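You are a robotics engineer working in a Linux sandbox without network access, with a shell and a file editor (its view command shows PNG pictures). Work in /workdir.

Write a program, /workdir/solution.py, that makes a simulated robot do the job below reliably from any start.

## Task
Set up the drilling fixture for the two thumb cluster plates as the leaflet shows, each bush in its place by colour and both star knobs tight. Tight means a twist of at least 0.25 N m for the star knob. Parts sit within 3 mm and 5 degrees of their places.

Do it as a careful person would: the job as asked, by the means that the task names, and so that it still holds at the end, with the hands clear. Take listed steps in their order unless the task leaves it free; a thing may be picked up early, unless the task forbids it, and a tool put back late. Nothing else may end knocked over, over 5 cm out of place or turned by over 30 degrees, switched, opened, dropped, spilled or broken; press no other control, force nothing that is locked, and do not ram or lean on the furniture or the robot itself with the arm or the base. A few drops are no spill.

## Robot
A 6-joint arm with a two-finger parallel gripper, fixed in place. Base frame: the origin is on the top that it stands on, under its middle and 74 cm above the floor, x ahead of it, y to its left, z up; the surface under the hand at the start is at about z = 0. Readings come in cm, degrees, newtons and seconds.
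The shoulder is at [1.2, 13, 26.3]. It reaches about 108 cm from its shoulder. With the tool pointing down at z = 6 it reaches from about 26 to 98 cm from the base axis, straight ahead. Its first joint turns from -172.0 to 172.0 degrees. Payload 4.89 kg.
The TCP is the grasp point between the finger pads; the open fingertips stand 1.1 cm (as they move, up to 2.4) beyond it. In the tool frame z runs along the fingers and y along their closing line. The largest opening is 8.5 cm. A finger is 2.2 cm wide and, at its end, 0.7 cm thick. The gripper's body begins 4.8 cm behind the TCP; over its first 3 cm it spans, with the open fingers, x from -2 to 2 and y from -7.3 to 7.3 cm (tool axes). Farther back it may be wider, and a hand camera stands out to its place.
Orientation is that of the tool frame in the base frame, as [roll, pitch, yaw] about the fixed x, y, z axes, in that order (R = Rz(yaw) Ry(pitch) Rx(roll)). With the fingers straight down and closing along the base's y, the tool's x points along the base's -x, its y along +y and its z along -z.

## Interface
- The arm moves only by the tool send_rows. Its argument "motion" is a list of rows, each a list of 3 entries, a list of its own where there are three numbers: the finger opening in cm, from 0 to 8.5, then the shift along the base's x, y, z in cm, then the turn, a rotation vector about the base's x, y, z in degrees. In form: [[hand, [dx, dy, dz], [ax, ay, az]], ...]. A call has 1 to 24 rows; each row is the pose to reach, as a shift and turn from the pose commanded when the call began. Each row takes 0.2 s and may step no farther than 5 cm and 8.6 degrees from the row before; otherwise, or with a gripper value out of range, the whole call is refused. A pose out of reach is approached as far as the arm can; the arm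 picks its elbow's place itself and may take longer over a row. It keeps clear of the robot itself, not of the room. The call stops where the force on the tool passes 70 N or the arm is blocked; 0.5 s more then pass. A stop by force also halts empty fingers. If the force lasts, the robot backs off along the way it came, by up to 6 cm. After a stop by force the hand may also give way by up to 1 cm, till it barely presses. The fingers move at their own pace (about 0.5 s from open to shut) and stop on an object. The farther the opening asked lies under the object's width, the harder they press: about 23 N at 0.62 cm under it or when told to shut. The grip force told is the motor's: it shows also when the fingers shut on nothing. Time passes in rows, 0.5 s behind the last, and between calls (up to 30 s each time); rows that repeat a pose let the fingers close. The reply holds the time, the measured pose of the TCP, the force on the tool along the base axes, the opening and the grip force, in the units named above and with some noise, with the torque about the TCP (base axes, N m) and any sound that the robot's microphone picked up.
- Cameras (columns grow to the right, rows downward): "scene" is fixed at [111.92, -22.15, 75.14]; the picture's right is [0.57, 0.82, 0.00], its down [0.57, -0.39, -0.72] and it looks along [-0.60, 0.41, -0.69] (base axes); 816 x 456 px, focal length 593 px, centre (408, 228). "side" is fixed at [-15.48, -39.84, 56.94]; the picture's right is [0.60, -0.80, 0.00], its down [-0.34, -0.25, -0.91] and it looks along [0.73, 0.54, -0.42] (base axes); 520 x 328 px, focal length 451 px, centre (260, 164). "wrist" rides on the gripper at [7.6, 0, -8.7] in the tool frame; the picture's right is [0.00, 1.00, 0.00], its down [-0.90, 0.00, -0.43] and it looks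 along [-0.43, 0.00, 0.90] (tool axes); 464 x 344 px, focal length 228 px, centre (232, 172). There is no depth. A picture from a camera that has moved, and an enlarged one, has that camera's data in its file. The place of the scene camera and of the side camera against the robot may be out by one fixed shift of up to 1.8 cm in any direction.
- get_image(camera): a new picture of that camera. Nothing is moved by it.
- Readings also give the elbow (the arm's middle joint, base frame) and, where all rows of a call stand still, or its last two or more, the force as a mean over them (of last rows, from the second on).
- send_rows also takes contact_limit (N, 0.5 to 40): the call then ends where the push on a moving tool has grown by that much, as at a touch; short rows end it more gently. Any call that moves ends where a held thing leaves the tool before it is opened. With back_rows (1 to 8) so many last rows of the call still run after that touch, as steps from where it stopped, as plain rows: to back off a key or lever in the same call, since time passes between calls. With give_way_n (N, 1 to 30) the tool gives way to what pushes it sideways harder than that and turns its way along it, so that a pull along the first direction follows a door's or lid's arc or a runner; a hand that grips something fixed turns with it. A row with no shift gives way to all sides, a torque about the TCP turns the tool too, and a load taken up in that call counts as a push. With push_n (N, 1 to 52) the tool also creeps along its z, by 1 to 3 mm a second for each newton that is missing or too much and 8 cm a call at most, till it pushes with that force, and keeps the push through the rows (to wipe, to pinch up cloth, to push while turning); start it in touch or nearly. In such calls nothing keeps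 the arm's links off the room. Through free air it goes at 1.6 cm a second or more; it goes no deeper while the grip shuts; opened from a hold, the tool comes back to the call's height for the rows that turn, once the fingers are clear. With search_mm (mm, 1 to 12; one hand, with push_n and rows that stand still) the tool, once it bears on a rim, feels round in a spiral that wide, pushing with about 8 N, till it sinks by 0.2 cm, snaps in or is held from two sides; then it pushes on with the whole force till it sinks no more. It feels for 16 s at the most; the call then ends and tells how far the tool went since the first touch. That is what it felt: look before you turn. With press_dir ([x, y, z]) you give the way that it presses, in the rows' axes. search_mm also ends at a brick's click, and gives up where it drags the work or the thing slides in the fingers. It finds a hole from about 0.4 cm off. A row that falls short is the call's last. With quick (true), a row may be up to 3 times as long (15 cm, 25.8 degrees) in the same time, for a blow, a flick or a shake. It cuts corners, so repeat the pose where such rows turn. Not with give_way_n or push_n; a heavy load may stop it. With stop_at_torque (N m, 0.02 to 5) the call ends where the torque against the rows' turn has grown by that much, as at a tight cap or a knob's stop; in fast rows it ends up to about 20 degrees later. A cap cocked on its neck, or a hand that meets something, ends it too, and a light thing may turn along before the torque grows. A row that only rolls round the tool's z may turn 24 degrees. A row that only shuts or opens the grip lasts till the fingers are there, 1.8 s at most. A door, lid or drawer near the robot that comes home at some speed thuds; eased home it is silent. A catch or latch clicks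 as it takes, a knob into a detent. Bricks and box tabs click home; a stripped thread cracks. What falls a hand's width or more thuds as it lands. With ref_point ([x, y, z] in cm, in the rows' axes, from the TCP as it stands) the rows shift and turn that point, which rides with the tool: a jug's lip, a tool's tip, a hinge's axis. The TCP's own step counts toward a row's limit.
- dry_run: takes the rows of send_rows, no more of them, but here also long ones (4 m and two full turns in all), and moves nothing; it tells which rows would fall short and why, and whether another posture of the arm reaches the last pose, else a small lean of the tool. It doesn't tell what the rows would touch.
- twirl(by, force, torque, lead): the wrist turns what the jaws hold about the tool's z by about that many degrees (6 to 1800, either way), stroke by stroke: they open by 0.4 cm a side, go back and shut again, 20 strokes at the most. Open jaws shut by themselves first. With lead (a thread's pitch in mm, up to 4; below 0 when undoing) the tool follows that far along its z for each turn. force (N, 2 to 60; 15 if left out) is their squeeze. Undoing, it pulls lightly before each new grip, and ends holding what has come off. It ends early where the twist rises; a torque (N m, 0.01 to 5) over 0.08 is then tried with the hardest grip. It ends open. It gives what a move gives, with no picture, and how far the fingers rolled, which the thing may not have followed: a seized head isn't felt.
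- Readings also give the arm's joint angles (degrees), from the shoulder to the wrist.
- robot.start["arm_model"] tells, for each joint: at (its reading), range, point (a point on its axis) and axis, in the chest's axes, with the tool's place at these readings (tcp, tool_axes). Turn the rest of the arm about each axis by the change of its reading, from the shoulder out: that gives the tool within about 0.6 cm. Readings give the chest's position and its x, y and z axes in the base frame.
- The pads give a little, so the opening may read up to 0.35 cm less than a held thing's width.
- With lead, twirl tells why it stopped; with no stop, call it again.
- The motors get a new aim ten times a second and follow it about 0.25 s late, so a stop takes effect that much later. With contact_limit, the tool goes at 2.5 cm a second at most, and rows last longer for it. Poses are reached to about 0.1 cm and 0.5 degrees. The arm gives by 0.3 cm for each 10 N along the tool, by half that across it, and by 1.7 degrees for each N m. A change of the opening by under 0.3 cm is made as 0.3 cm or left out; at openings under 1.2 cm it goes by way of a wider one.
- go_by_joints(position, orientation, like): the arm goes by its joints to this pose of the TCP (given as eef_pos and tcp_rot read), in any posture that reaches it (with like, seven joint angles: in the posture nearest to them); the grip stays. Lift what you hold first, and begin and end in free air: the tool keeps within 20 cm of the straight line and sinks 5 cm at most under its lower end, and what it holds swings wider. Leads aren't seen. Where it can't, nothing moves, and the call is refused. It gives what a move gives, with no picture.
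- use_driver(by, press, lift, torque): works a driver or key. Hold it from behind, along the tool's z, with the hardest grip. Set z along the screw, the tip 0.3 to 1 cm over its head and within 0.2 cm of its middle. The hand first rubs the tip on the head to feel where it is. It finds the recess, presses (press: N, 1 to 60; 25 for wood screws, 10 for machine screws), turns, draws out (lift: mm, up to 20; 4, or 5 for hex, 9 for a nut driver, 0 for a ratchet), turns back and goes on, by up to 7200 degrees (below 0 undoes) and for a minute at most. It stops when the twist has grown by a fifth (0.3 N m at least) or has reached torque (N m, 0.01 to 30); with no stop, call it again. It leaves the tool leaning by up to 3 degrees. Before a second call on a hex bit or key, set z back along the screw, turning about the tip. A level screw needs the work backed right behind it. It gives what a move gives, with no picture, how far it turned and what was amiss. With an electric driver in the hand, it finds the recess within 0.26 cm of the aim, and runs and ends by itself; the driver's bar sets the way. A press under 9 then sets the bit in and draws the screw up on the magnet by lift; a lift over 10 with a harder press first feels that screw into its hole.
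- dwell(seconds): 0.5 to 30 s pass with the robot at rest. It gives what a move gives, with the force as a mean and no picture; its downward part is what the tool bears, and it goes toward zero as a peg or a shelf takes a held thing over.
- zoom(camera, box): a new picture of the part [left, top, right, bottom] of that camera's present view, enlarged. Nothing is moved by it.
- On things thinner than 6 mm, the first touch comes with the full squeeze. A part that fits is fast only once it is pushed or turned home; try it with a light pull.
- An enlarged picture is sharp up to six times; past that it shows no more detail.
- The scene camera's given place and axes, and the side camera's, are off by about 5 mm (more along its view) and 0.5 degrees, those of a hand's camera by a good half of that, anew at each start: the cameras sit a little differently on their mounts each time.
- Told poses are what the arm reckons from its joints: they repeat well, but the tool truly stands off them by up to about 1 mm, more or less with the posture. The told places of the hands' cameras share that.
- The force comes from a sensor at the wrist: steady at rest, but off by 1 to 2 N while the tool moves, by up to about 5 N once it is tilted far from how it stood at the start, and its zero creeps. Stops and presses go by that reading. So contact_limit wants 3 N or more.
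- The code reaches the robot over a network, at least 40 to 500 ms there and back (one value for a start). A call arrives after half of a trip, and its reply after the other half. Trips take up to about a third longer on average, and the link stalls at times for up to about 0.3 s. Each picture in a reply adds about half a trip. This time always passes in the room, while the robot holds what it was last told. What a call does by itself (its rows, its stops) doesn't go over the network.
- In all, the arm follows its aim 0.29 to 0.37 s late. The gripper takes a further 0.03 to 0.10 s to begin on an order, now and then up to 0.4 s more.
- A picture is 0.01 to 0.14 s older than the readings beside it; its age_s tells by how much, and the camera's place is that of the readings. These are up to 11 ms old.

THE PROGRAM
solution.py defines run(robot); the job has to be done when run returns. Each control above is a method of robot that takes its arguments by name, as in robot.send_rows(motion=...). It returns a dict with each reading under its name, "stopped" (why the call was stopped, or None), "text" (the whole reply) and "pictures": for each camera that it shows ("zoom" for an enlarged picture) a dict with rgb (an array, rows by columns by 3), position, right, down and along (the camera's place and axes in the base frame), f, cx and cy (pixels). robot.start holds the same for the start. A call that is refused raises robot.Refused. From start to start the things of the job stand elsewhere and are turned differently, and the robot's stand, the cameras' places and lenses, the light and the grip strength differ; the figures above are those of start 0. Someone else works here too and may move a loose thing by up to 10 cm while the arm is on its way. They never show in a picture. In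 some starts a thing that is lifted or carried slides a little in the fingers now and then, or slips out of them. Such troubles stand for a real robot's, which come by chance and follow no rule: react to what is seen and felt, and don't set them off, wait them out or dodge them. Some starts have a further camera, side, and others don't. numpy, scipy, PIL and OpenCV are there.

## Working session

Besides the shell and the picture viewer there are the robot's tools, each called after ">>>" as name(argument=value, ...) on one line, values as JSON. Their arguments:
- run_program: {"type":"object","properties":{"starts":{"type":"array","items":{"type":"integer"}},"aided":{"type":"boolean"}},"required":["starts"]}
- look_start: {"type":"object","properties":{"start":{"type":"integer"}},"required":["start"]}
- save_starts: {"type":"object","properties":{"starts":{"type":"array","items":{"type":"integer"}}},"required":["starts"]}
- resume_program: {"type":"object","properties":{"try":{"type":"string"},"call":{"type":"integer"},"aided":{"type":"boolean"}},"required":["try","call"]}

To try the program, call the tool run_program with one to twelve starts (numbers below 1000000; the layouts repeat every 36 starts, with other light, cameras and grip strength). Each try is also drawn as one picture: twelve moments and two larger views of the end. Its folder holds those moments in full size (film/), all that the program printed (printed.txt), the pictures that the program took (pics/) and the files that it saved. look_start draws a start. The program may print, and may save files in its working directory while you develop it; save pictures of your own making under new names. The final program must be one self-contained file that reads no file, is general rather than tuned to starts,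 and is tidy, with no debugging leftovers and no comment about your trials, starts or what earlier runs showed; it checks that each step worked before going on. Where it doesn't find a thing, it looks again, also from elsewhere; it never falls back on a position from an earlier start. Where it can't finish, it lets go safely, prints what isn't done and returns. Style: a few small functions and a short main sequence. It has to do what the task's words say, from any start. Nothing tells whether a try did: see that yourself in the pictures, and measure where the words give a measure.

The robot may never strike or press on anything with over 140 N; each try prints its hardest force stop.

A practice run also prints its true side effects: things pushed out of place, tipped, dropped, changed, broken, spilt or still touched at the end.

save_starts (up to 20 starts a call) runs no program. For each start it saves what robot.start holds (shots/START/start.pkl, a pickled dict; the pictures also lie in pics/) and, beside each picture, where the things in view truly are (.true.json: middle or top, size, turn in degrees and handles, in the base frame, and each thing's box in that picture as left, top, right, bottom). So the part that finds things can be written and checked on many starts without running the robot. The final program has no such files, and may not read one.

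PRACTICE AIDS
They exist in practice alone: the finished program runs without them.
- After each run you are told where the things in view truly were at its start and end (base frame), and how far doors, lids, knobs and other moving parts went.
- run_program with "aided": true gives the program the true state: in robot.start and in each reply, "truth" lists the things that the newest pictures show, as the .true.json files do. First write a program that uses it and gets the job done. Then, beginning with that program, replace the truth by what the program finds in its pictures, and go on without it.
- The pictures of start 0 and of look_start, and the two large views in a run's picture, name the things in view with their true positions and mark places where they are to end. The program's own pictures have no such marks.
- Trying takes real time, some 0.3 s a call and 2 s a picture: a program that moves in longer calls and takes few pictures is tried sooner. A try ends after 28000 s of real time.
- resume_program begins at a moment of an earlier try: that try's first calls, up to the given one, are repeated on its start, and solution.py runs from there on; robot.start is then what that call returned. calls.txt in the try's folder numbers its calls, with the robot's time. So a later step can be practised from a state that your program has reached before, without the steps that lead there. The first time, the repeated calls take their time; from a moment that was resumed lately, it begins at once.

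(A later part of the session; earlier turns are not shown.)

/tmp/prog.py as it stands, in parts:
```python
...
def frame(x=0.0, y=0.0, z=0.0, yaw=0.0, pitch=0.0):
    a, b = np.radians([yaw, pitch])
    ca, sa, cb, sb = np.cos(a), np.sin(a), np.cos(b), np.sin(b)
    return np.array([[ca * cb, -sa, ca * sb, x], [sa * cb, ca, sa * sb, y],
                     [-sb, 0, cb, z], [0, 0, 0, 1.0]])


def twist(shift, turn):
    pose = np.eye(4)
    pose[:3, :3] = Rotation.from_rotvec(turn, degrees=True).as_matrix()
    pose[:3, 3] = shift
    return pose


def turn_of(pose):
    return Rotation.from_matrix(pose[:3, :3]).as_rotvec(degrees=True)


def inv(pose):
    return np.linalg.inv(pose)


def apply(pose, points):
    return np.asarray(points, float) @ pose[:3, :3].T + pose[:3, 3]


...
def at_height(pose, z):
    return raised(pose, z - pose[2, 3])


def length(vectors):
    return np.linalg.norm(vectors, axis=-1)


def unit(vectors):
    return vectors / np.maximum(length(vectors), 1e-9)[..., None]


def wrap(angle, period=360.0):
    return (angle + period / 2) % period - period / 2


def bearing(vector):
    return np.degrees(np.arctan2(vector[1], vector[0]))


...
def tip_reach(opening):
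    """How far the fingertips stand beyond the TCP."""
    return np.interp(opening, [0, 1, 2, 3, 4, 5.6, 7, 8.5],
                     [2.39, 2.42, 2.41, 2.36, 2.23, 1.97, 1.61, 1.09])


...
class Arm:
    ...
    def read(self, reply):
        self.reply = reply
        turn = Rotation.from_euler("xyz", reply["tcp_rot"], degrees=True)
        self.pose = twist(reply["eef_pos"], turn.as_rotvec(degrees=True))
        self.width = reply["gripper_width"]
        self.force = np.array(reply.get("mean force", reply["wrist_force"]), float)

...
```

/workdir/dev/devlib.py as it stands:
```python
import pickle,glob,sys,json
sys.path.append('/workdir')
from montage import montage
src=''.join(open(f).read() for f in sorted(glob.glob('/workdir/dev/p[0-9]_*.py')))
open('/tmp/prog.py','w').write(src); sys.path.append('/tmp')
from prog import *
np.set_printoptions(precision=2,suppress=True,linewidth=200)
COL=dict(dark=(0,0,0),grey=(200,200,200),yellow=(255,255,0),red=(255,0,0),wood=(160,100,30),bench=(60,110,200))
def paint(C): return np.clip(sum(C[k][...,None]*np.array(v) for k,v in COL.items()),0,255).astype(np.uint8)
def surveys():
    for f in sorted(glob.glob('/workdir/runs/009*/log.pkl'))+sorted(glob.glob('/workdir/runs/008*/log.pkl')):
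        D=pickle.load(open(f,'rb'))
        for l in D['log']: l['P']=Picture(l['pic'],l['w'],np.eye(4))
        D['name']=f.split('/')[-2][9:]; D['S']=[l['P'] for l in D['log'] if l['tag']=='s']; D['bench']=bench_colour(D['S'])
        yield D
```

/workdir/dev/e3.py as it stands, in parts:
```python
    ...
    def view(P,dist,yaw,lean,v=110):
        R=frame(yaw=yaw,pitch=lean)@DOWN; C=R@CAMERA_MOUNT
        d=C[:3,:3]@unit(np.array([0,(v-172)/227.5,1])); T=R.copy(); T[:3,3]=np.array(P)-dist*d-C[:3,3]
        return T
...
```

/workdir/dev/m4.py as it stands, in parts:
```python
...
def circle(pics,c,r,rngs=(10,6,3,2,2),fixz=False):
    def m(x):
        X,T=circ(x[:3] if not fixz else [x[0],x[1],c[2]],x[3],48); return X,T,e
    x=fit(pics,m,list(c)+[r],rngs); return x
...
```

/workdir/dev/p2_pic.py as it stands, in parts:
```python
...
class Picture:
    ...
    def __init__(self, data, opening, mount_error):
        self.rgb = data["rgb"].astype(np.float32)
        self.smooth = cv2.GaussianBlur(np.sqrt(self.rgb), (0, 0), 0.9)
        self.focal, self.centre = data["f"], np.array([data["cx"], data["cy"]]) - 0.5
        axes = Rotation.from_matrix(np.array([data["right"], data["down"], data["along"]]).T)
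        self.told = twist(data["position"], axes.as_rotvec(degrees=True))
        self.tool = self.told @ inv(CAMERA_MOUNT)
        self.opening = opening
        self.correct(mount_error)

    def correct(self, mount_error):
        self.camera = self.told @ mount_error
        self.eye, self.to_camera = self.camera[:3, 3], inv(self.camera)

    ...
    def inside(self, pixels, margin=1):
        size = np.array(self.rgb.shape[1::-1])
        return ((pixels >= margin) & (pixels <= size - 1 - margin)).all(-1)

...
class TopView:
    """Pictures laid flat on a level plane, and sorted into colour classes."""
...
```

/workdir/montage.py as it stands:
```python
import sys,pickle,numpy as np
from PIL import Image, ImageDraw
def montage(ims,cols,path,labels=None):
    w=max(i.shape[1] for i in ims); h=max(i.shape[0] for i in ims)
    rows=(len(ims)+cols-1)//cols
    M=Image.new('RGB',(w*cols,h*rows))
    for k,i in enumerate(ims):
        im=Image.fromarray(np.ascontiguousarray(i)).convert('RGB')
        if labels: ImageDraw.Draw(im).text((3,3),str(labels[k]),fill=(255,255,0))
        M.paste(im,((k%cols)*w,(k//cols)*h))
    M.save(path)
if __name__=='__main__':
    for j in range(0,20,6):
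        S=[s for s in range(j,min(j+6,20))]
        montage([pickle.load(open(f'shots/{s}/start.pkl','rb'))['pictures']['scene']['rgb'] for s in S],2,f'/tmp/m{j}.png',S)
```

View /tmp/a.png

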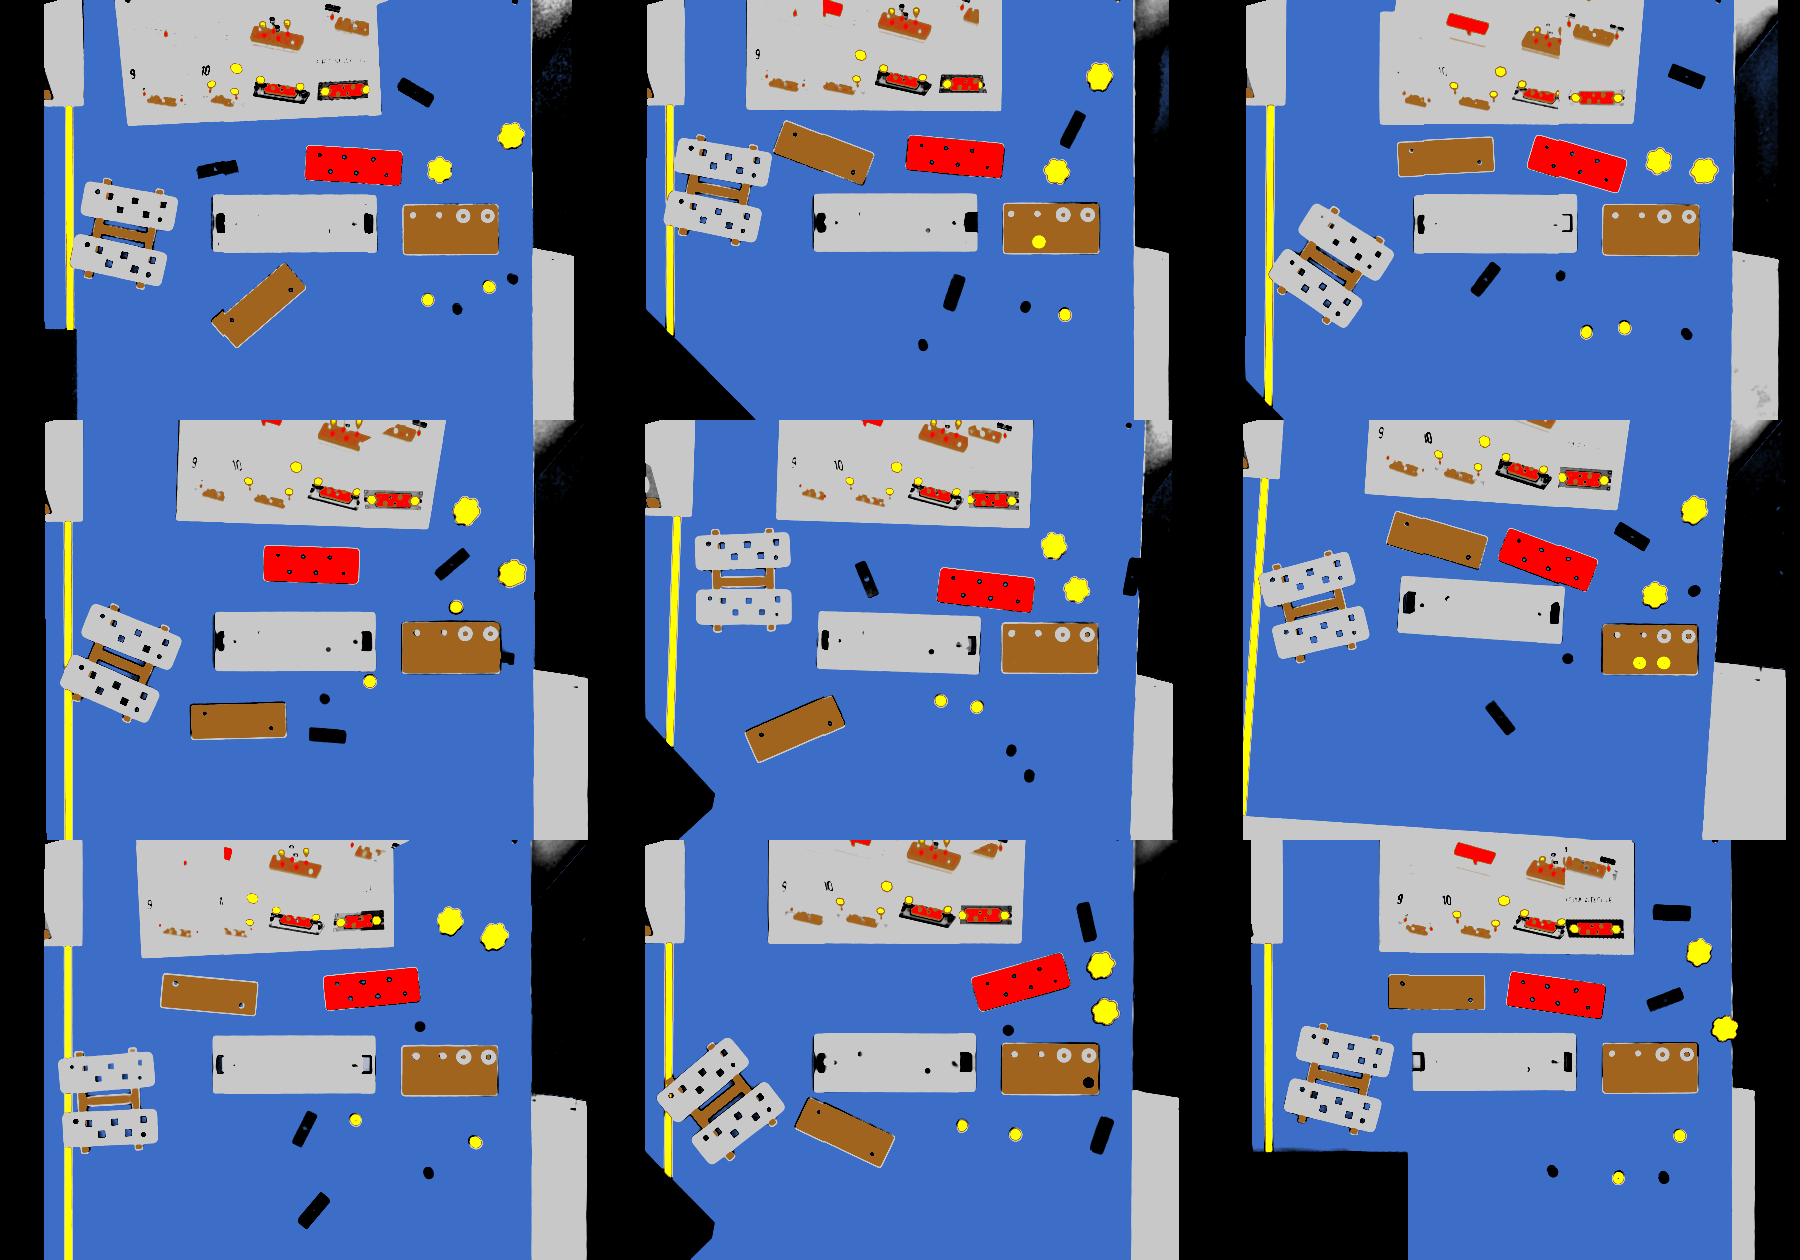

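```bash
cd /workdir/dev; cat > p3_parts.py <<'EOF'

# ---------------------------------------------------------------- the parts

def ring(radius, x=0.0, y=0.0):
    angles = np.linspace(0, 2 * np.pi, 48 if np.max(radius) > 0.7 else 24, endpoint=False)
    return np.c_[x + radius * np.cos(angles), y + radius * np.sin(angles)]


def oblong(long, wide, corner, x=0.0, y=0.0, spacing=0.25):
    """The outline of a rectangle with round corners, anticlockwise."""
    points = []
    for i, (sx, sy) in enumerate([(1, 1), (-1, 1), (-1, -1), (1, -1)]):
        angles = np.radians(90 * i + np.linspace(0, 90, 5))
        points += list(np.c_[sx * (long / 2 - corner) + corner * np.cos(angles),
                             sy * (wide / 2 - corner) + corner * np.sin(angles)])
    points = np.array(points + points[:1])
    run = np.r_[0, np.cumsum(length(np.diff(points, axis=0)))]
    at = np.linspace(0, run[-1], int(run[-1] / spacing), endpoint=False)
    return np.c_[x + np.interp(at, run, points[:, 0]), y + np.interp(at, run, points[:, 1])]


def star():
    angles = np.arange(0, 360, 3.0)
    radius = np.interp(abs(wrap(angles, 60)), [9, 12, 15, 18, 21, 24, 30],
                       [2.0, 1.965, 1.865, 1.755, 1.686, 1.641, 1.611])
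    return radius[:, None] * np.c_[np.cos(np.radians(angles)), np.sin(np.radians(angles))]


class Kind:
    """A kind of part: stacked prisms (outline, bottom, top), holes in its top face, and how
    it is gripped. `order` is the order of its symmetry about z, 0 for a round part. `tip` is
    the height over its foot to which the fingertips reach, `low` the least for their corners."""

    def __init__(self, name, colour, solids, holes, order, width=0.0, tip=0.0, low=0.0):
        self.name, self.colour, self.solids, self.holes = name, colour, solids, holes
        self.order, self.width, self.tip, self.low = order, width, tip, low
        self.height = solids[-1][2]
        self.outline = max((s[0] for s in solids), key=lambda o: length(o).max())
        self.half = self.outline.max(0)
        self.radius = length(self.outline).max()
        self.hull = np.vstack([np.c_[o, np.full(len(o), z)] for o, *zs in solids for z in zs])
        self.middle = np.array([0, 0, self.height / 2])


PIN_HOLES = [(-5.6, 1.4), (5.4, -1.3)]
GOLD_HOLES = [(-3.6, -1.3), (3.0, 1.3)]
BLACK_HOLES = [(-1.4, 1.3), (0.8, -1.3)]
KEY_HOLES = [(-3.5, 1.0), (-1.4, -0.9), (0.8, 1.0), (3.0, -0.9), (5.5, 1.2)]
STUDS = [(-9.9, 0.0), (9.9, 0.0)]
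BASE_TOP, STUD_TOP, RACK_TOP, PITCH_MM = 1.8, 6.8, 1.4, 1.25

BASE = Kind("fixture base", "grey", [(oblong(27.2, 9.6, 0.5), 0, BASE_TOP)],
            [ring(0.53, *p) for p in PIN_HOLES], 1)
RACK = Kind("rack", "wood", [(oblong(16.0, 8.4, 0.5), 0, RACK_TOP)], [], 2)
PIN = Kind("locating pin", "grey", [(ring(0.5), 0.15, 4.3), (ring(0.35), 4.79, 4.8)], [],
           0, 1.0, 2.8, 2.0)
BOARD = Kind("backing board", "wood", [(oblong(15.6, 5.6, 0.05), 0, 0.9)],
             [ring(0.545, *p) for p in PIN_HOLES], 1, 5.6, 0.22, 0.18)
PLATE = Kind("thumb cluster plate", "grey", [(oblong(15.6, 5.6, 0.8), 0, 0.3)],
             [ring(0.545, *p) for p in PIN_HOLES] + [oblong(1.4, 1.4, 0.02, *p) for p in KEY_HOLES],
             1, 5.6, -0.25, -0.5)
TEMPLATE = Kind("drill template", "red", [(oblong(15.6, 5.6, 0.4), 0, 1.0)],
                [ring(0.56, *p) for p in PIN_HOLES]
                + [ring(0.64, *p) for p in GOLD_HOLES + BLACK_HOLES], 1, 5.6, 0.22, 0.18)
BUSH_BODY = [(ring(0.59), 0, 0.8), (ring(0.98), 0.8, 1.9)]
GOLD_BUSH = Kind("gold bush", "gold", BUSH_BODY, [ring(0.41)], 0, 2.0, 1.0, 0.95)
BLACK_BUSH = Kind("black bush", "dark", BUSH_BODY, [ring(0.29)], 0, 2.0, 1.0, 0.95)
STRAP = Kind("clamp strap", "dark", [(oblong(6.4, 2.2, 0.3, spacing=0.2), 0, 1.0)], [ring(0.49)],
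             2, 2.2, 0.22, 0.18)
WASHER = Kind("clamp washer", "grey", [(ring(1.125), 0, 0.4)], [ring(0.5)], 0, 2.3, -0.15, -0.35)
KNOB = Kind("star knob", "yellow", [(ring(1.1), 0, 1.3), (star(), 1.3, 2.6)], [], 6, 3.75, 1.3, 0.7)

EOF
cat > p4_see.py <<'EOF'

# ---------------------------------------------------------------- finding parts in pictures

def silhouette(kind, yaw, scale):
    """A filter that weighs a part's top face against a band around it."""
    half = int((kind.radius + 1.0) * scale)
    face, whole = np.zeros((2, 2 * half + 1, 2 * half + 1), np.uint8)

    def draw(image, outline, value):
        cells = outline @ frame(yaw=yaw)[:2, :2].T * scale + half
        cv2.fillPoly(image, [np.round(cells * 16).astype(np.int32)], value, shift=4)
    draw(whole, kind.outline, 1)
    draw(face, kind.outline, 1)
    for hole in kind.holes:
        draw(face, hole, 0)
    distance = cv2.distanceTransform(1 - whole, cv2.DIST_L2, 5) / scale
    band = (distance > 0.15) & (distance < 0.8)
    face = cv2.erode(face, np.ones((2, 2), np.uint8))
    return (face / face.sum()).astype(np.float32), (band / band.sum()).astype(np.float32)


def sightings(view, kind, least=0.45):
    """Places in a top view that look like this part, as (score, pose), the best first."""
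    mask = view.classes[kind.colour]
    period = {0: 1, 1: 180, 2: 180, 6: 60}[kind.order]
    yaws = np.arange(0, period, 4 if kind.radius > 5 else 10)
    best, best_yaw = np.zeros_like(mask), np.zeros_like(mask)
    for yaw in yaws:
        face, band = silhouette(kind, yaw, view.scale)
        score = cv2.filter2D(mask, -1, face - band, borderType=cv2.BORDER_CONSTANT)
        best_yaw[score > best] = yaw
        best = np.maximum(best, score)
    found = []
    while best.max() > least and len(found) < 12:
        row, column = np.unravel_index(best.argmax(), best.shape)
        pose = view.pose @ frame(yaw=best_yaw[row, column])
        pose[:3, 3] = view.points([column, row])
        found.append((float(best.max()), pose, view.pictures[max(view.source[row, column], 0)]))
        cv2.circle(best, (int(column), int(row)), int((kind.half[1] + 0.9) * view.scale), 0, -1)
    return found


def finger_boxes(opening):
    """Boxes (low corner, high corner) round the finger on the tool's +y side, and the palm."""
    y, tip = opening / 2, tip_reach(opening)
    return np.array([[(-1.1, y, tip - 3.8), (1.1, y + 0.7, tip)],
                     [(-0.8, y + 0.7, tip - 3.8), (0.8, y + 1.35, tip - 0.7)],
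                     [(-1.5, y, tip - 6.2), (1.5, y + 3.1, tip - 3.5)],
                     [(-1.95, 0, -9.0), (1.95, 6.3 + opening / 8.5, tip - 6.2)]])


def behind_fingers(picture, points):
    eye, points = apply(inv(picture.tool), picture.eye), apply(inv(picture.tool), points)
    points[:, 1] = abs(points[:, 1])
    boxes = finger_boxes(picture.opening)[:3] + np.array([-0.15, 0.15])[:, None]
    along = (boxes[None] - eye) / (points - eye + 1e-9)[:, None, None]
    enter, leave = along.min(2).max(2), along.max(2).min(2)
    return ((enter < leave) & (enter < 1) & (leave > 0)).any(1)


def visible_edges(kind, pose, picture):
    """Points on the part's edges that this picture shows, with the edges' directions there."""
    eye = apply(inv(pose), picture.eye)
    points, tangents = [], []

    def add(outline, z, shown=slice(None)):
        along = unit(np.roll(outline, -1, 0) - np.roll(outline, 1, 0))
        points.append(np.c_[outline, np.full(len(outline), z)][shown])
        tangents.append(np.c_[along, np.zeros(len(along))][shown])
    for outline, bottom, top in kind.solids:
        along = np.roll(outline, -1, 0) - np.roll(outline, 1, 0)
        facing = (unit(along[:, ::-1] * [1, -1]) * (eye[:2] - outline)).sum(1)
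        wall = facing / length(eye) * (top - bottom) > 0.12
        if kind is not PIN or top == kind.height:
            add(outline, top, (facing > 0) | (eye[2] > top))
        add(outline, bottom, wall | (eye[2] < bottom))
        if kind.order == 0 and wall.any():
            aside = np.degrees(np.arccos(min(1.0, outline[0, 0] / length(eye[:2]))))
            for side, z in product((-aside, aside), np.arange(bottom + 0.1, top, 0.15)):
                points.append([apply(frame(yaw=bearing(eye) + side), [outline[0, 0], 0, z])])
                tangents.append([[0, 0, 1.0]])
    for hole in kind.holes if eye[2] > kind.height else []:
        add(hole, kind.height)
    points, tangents = np.vstack(points), np.vstack(tangents)
    shown = ~behind_fingers(picture, apply(pose, points))
    rays = points[:, None] + unit(eye - points)[:, None] * np.arange(0.1, 4, 0.12)[:, None]
    for outline, bottom, top in kind.solids if len(kind.solids) > 1 else []:
        within = length(rays[..., :2]) < length(outline).min() - 0.03
        shown &= ~(within & (rays[..., 2] > bottom) & (rays[..., 2] < top)).any(1)
    return points[shown], tangents[shown]


def nearest_edges(picture, points, tangents, span):
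    """For each point: the picture's edge beside it, its normal and its weight (nan: unseen)."""
    pixels = picture.pixels(points)
    normals = unit(picture.pixels(points + 0.01 * tangents) - pixels)[:, ::-1] * [1, -1]
    reach = max(2.5, span * picture.focal / length(points - picture.eye).mean())
    steps = np.arange(-np.ceil(reach) - 1, np.ceil(reach) + 1.1, 0.5)
    lines = pixels[:, None] + steps[:, None] * normals[:, None]
    profile = np.stack([map_coordinates(picture.smooth[..., c], lines.T[::-1], order=1).T
                        for c in range(3)], -1)
    slope, steps = length(profile[:, 2:] - profile[:, :-2]), steps[1:-1]
    peak = (slope[:, 1:-1] >= slope[:, :-2]) & (slope[:, 1:-1] > slope[:, 2:])
    merit = peak * np.sqrt(slope[:, 1:-1]) * np.exp(-0.7 * (steps[1:-1] / reach) ** 2)
    row, at = np.arange(len(points)), merit.argmax(1) + 1
    before, strength, after = slope[row, at - 1], slope[row, at], slope[row, at + 1]
    offset = steps[at] + 0.25 * (before - after) / np.minimum(before - 2 * strength + after, -1e-6)
    weight = np.clip((strength - picture.grain) / (2 * picture.grain), 0, 1) * peak[row, at - 1]
    weight[~picture.inside(pixels, 3)] = np.nan
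    return pixels + offset[:, None] * normals, normals, weight


LYING = (1, 1, 0, 0, 0, 10)             # how freely a fit may shift (cm) and turn (degrees)
FREE = (0.5, 0.5, 0.5, 6, 6, 6)


def fit(kind, pose, pictures, freedom=LYING, span=0.4, mount_freedom=(0,) * 6):
    """Moves a part, about its middle and along the base's axes, till its edges lie on those in
    the pictures. Returns its pose and the share of its edges that were found there."""
    centre = frame(*apply(pose, kind.middle))
    mount = inv(pictures[0].told) @ pictures[0].camera
    spread = np.r_[freedom, mount_freedom].astype(float)
    free = np.flatnonzero(spread)

    def settle(x):
        change = np.zeros(12)
        change[free] = x * spread[free]
        for picture in pictures if any(mount_freedom) else []:
            picture.correct(mount @ twist(change[6:9], change[9:]))
        return centre @ twist(change[:3], change[3:6]) @ inv(centre) @ pose

    def misses(x, seen):
        moved = settle(x)
        return np.concatenate([((p.pixels(apply(moved, points)) - edges) * normals).sum(1)
                               for p, points, edges, normals, _ in seen])
    x, share = np.zeros(len(free)), 0.0
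    for span in span * np.array([1, 0.7, 0.45, 0.25, 0.12, 0.08]):
        moved, seen = settle(x), []
        for p in pictures:
            points, tangents = visible_edges(kind, moved, p)
            if len(points):
                seen.append((p, points, *nearest_edges(
                    p, apply(moved, points), tangents @ moved[:3, :3].T, span)))
        weights = np.concatenate([s[4] for s in seen] + [[]])
        if np.isfinite(weights).sum() < 12:
            return pose, 0.0
        pixel = length(centre[:3, 3] - pictures[0].eye) / pictures[0].focal
        miss = misses(x, seen)
        slopes = np.array([misses(x + 1e-3 * e, seen) - miss for e in np.eye(len(x))]).T / 1e-3
        step = np.zeros(len(x))
        for soft in np.array([0.8, 0.5, 0.3, 0.3]) * max(span / pixel, 2.0):
            w = np.nan_to_num(weights) / (1 + ((miss + slopes @ step) / soft) ** 2) ** 2
            w *= (pixel / 0.05) ** 2 / max(1.0, len(w) / 100)
            step = -np.linalg.solve(slopes.T @ (w[:, None] * slopes) + 0.05 * np.eye(len(x)),
                                    slopes.T @ (w * miss) + 0.05 * x)
        x = x + step
        share = np.nanmean(weights * (abs(miss + slopes @ step) < max(1.0, 0.035 / pixel)))
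    return settle(x), share

EOF
python3 - <<'EOF'
s=open('p2_pic.py').read()
s=s.replace("""        self.focal, self.centre =""","""        self.grain = 0.04 + 2.5 * np.median(length(self.smooth[::4, 1::4] - self.smooth[::4, ::4]))
        self.focal, self.centre =""")
open('p2_pic.py','w').write(s)
EOF
cat >> devlib.py <<'EOF'
KINDS={'backing board':BOARD,'thumb cluster plate':PLATE,'drill template':TEMPLATE,'clamp strap':STRAP,'clamp washer':WASHER,'locating pin':PIN,'wide drill bush':GOLD_BUSH,'narrow drill bush':BLACK_BUSH,'star knob':KNOB}
def overlay(P,items,gain=1.3):
    im=np.clip(255*(P.rgb/255)**.8*gain/1.3,0,255).astype(np.uint8).copy()
    for kind,pose,col in items:
        pts,_=visible_edges(kind,pose,P)
        for u in P.pixels(apply(pose,pts)):
            if np.isfinite(u).all() and abs(u).max()<2000: cv2.circle(im,tuple(np.round(u*16).astype(int).tolist()),10,col,-1,cv2.LINE_AA,4)
    return im
EOF
cat > c3.py <<'EOF'
from devlib import *
import time
E={}
for D in surveys():
    t=time.time()
    first=[l['P'] for l in D['log'][:3]]
    aim=first[0].eye.copy(); 
    V=TopView(first[1:]+first[:1],D['bench'],frame(*(aim[:2]),1.8),(110,110),3)
    S=sightings(V,BASE); 
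    pose=at_height(S[0][1],0)
    B=[l['P'] for l in D['log'] if l['tag']=='base']
    pose,sh0=fit(BASE,pose,[S[0][2]],span=1.0)
    R=[fit(BASE,pose@frame(yaw=a),B,span=.8) for a in (0,180)]
    R=[]
    for a in (0,180):
        for p in B: p.correct(np.eye(4))
        T,sh=fit(BASE,pose@frame(yaw=a),B,(1,1,.2,0,0,3),.8,(.3,.3,.3,.4,.4,.4)); 
        T,sh=fit(BASE,T,B,(1,1,.2,0,0,3),.2,(.3,.3,.3,.4,.4,.4)); M=inv(B[0].told)@B[0].camera
        R.append((sh,T,M))
    sh,T,M=max(R,key=lambda r:r[0])
    print(D['name'],[round(s[0],2) for s in S],round(sh0,2),[round(float(r[0]),3) for r in R],(inv(D['F'])@T)[:3,3],turn_of(inv(D['F'])@T)[2].round(1),M[:3,3],turn_of(M),round(time.time()-t,1),round(B[0].grain,2))
    E[D['name']]=(T,M)
pickle.dump(E,open('cal.pkl','wb'))
EOF
python3 c3.py
```

```text
10 [0.91, 0.58, 0.58, 0.53, 0.52, 0.52, 0.51, 0.47, 0.47, 0.46, 0.46] 0.73 [0.838, 0.739] [ 2.07  0.78 -0.26] 0.4 [ 0.09 -0.1  -0.48] [-0.26 -0.16 -0.18] 0.9 0.21
13 [0.92, 0.6, 0.59, 0.58, 0.57, 0.57, 0.56, 0.53, 0.48, 0.47, 0.46, 0.45] 0.81 [0.773, 0.885] [ 1.97  0.74 -0.17] -0.1 [-0.12 -0.1  -0.3 ] [ 0.1  -0.02  0.2 ] 0.8 0.12
16 [0.88, 0.6, 0.59, 0.58, 0.55, 0.52, 0.47, 0.47, 0.46] 0.89 [0.773, 0.903] [ 2.1   0.76 -0.25] -0.2 [-0.   -0.05 -0.03] [ 0.07  0.17 -0.16] 0.9 0.11
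17 [0.79, 0.52, 0.49, 0.48, 0.48, 0.47, 0.47, 0.45, 0.45] 0.71 [0.892, 0.768] [2.   0.89 0.1 ] 0.9 [-0.15 -0.17  0.3 ] [ 0.04  0.11 -0.78] 0.9 0.13
4 [0.94, 0.58, 0.58, 0.56, 0.54, 0.46] 0.87 [0.739, 0.85] [ 2.88  0.66 -0.11] -2.1 [-0.08  0.06 -0.15] [-0.1  -0.21  0.07] 0.8 0.14
5 [0.93, 0.62, 0.55, 0.49, 0.46, 0.45] 0.89 [0.921, 0.8] [-0.25  6.44 -0.39] -4.5 [ 0.02 -0.18 -0.38] [-0.08 -0.08  0.53] 0.8 0.09
6 [0.94, 0.62, 0.58, 0.55, 0.54, 0.54, 0.49, 0.48] 0.96 [0.899, 0.772] [ 2.02  0.82 -0.22] 0.4 [ 0.19  0.12 -0.  ] [ 0.22  0.13 -0.28] 0.9 0.1
8 [0.9, 0.78, 0.64, 0.6, 0.57, 0.56, 0.56, 0.55, 0.53, 0.51, 0.49, 0.46] 0.93 [0.754, 0.892] [ 1.96  0.75 -0.28] -0.5 [-0.05 -0.31  0.27] [-0.03 -0.03  0.28] 0.9 0.09
12 [0.84, 0.58, 0.58, 0.49] 0.65 [0.772, 0.894] [ 2.06  0.76 -0.2 ] -0.1 [-0.16 -0.15 -0.51] [-0.3  -0.23  0.22] 0.9 0.1
14 [0.92, 0.68, 0.65, 0.58, 0.54, 0.51, 0.46, 0.46] 0.88 [0.618, 0.591] [2.27 1.16 0.15] 0.7 [0.34 0.01 0.05] [ 0.31 -0.51 -0.6 ] 0.9 0.15
2 [0.57, 0.53, 0.51, 0.49, 0.48, 0.47, 0.45] 0.3 [0.0, 0.0] [ 32.18 -40.92   0.  ] 179.7 [ 0. -0. -0.] [ 0. -0.  0.] 0.3 0.1
```

```bash
cd /workdir; ls; ls dev; cat dev/p1_arm.py
```

```text
dev
leaf.py
montage.py
pics
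runs
shots
solution.py
start0
tr.py
c1.py
c2.py
c3.py
cal.pkl
devlib.py
e0.npy
e1.py
e2.py
e3.py
m1.py
m2.py
m3.py
m4.py
m5.py
meas.py
p1_arm.py
p2_pic.py
p3_parts.py
p4_see.py
x0.py
"""Sets up the drilling fixture for the two thumb cluster plates, as its leaflet shows.

Lengths are in cm, angles in degrees, poses are 4x4 matrices. The fixture's frame has x along
the base, y toward the leaflet and z = 0 on the bench. A part's frame lies under its middle.
"""
from itertools import product

import cv2
import numpy as np
from scipy.ndimage import map_coordinates
from scipy.optimize import least_squares
from scipy.spatial.transform import Rotation


class Trouble(Exception):
    """A step did not work."""


# ---------------------------------------------------------------- geometry

def frame(x=0.0, y=0.0, z=0.0, yaw=0.0, pitch=0.0):
    a, b = np.radians([yaw, pitch])
    ca, sa, cb, sb = np.cos(a), np.sin(a), np.cos(b), np.sin(b)
    return np.array([[ca * cb, -sa, ca * sb, x], [sa * cb, ca, sa * sb, y],
                     [-sb, 0, cb, z], [0, 0, 0, 1.0]])


def twist(shift, turn):
    pose = np.eye(4)
    pose[:3, :3] = Rotation.from_rotvec(turn, degrees=True).as_matrix()
    pose[:3, 3] = shift
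    return pose


def turn_of(pose):
    return Rotation.from_matrix(pose[:3, :3]).as_rotvec(degrees=True)


def inv(pose):
    return np.linalg.inv(pose)


def apply(pose, points):
    return np.asarray(points, float) @ pose[:3, :3].T + pose[:3, 3]


def raised(pose, height):
    return frame(z=height) @ pose


def at_height(pose, z):
    return raised(pose, z - pose[2, 3])


def length(vectors):
    return np.linalg.norm(vectors, axis=-1)


def unit(vectors):
    return vectors / np.maximum(length(vectors), 1e-9)[..., None]


def wrap(angle, period=360.0):
    return (angle + period / 2) % period - period / 2


def bearing(vector):
    return np.degrees(np.arctan2(vector[1], vector[0]))


def apart(a, b):
    return length(a[:2, 3] - b[:2, 3])


def tilt_of(pose):
    return np.degrees(np.arccos(np.clip(pose[2, 2], -1, 1)))


# ---------------------------------------------------------------- the arm

DOWN = np.diag([-1.0, 1.0, -1.0, 1.0])
SHOULDER = np.array([6.0, 0.0, 26.3])
UPPER_ARM, FOREARM, WRIST_ASIDE, WRIST_LINK, HAND_LENGTH = 42.5, 39.2, 13.35, 10.0, 24.2
CAMERA_MOUNT = np.array([[0, -0.9028, -0.4301, 7.644], [1, 0, 0, 0.0],
                         [0, -0.4301, 0.9028, -8.6], [0, 0, 0, 1]])
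MAX_OPENING = 8.5


def tip_reach(opening):
    """How far the fingertips stand beyond the TCP."""
    return np.interp(opening, [0, 1, 2, 3, 4, 5.6, 7, 8.5],
                     [2.39, 2.42, 2.41, 2.36, 2.23, 1.97, 1.61, 1.09])


def posture(tool):
    """The arm's heading, its stretch from shoulder to wrist, and the last joint's angle."""
    wrist = tool[:3, 3] - HAND_LENGTH * tool[:3, 2] - SHOULDER
    aside = np.degrees(np.arcsin(min(1.0, WRIST_ASIDE / length(wrist[:2]))))
    heading = bearing(wrist) - aside
    ahead, left = frame(yaw=heading)[:3, :2].T
    link = unit(np.cross(left, tool[:3, 2]))
    joint = wrist + WRIST_LINK * link
    roll = bearing([tool[:3, 1] @ np.cross(tool[:3, 2], link), -tool[:3, 1] @ link])
    return heading, np.hypot(joint @ ahead, joint[2]), roll


def in_reach(tool, spare=0.5):
    _, stretch, roll = posture(tool)
    return 14 < stretch < UPPER_ARM + FOREARM - spare and abs(roll) < 165


def coordinates(tool):
    """Position, lean and yaw; the yaw is counted on so that the last joint stays in range."""
    axis = np.cross([0, 0, -1.0], tool[:3, 2])
    lean = unit(axis) * tilt_of(tool @ DOWN)
    yaw = bearing((twist(np.zeros(3), -lean) @ tool @ DOWN)[:, 0])
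    heading, _, roll = posture(tool)
    return np.r_[tool[:3, 3], lean, heading - roll + wrap(yaw - heading + roll)]


def from_coordinates(c):
    return twist(c[:3], c[3:6]) @ frame(yaw=c[6]) @ DOWN


def rows_through(poses, step, turn=8.2):
    """Poses at most one row apart, from the first of these through the others."""
    rows = []
    for a, b in zip(poses, poses[1:]):
        a, b = coordinates(a), coordinates(b)
        d = b - a
        count = max(1, int(np.ceil(max(length(d[:3]) / step, length(d[3:]) / turn))))
        rows += [from_coordinates(a + d * (i + 1) / count) for i in range(count)]
    return rows


class Arm:
    """Moves the arm by absolute poses, and keeps its latest readings."""

    def __init__(self, robot):
        self.robot = robot
        self.read(robot.start)
        self.aim = self.pose
        self.opening = min(MAX_OPENING, self.width)

    def read(self, reply):
        self.reply = reply
        turn = Rotation.from_euler("xyz", reply["tcp_rot"], degrees=True)
        self.pose = twist(reply["eef_pos"], turn.as_rotvec(degrees=True))
        self.width = reply["gripper_width"]
        self.force = np.array(reply.get("mean force", reply["wrist_force"]), float)

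    def motion(self, poses):
        return [[float(self.opening), (p[:3, 3] - self.aim[:3, 3]).tolist(),
                 turn_of(p @ inv(self.aim)).tolist()] for p in poses]

    def send(self, poses, **options):
        """Runs these rows; returns why they were stopped, if they were."""
        while poses:
            count = min(len(poses), 24)
            while count > 20 and any(length(turn_of(p @ inv(self.aim))) > 168 for p in poses[:count]):
                count -= 1
            self.read(self.robot.send_rows(motion=self.motion(poses[:count]), **options))
            if self.reply["stopped"]:
                self.aim = self.pose
                return self.reply["stopped"]
            self.aim, poses = poses[count - 1], poses[count:]
        return None

    def move(self, *poses, step=4.8, rest=1, **options):
        rows = rows_through([self.aim, *poses], step)
        return self.send(rows + rows[-1:] * rest, **options)

    def grip(self, opening):
        self.opening = opening
        self.send([self.aim] * 2)

    def can_follow(self, *poses):
        """Asks the robot whether it gets through these poses."""
        rows = rows_through([self.aim, *poses], 60.0, 90.0)
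        return "fall short" not in self.robot.dry_run(motion=self.motion(rows[:24]))["text"]
```

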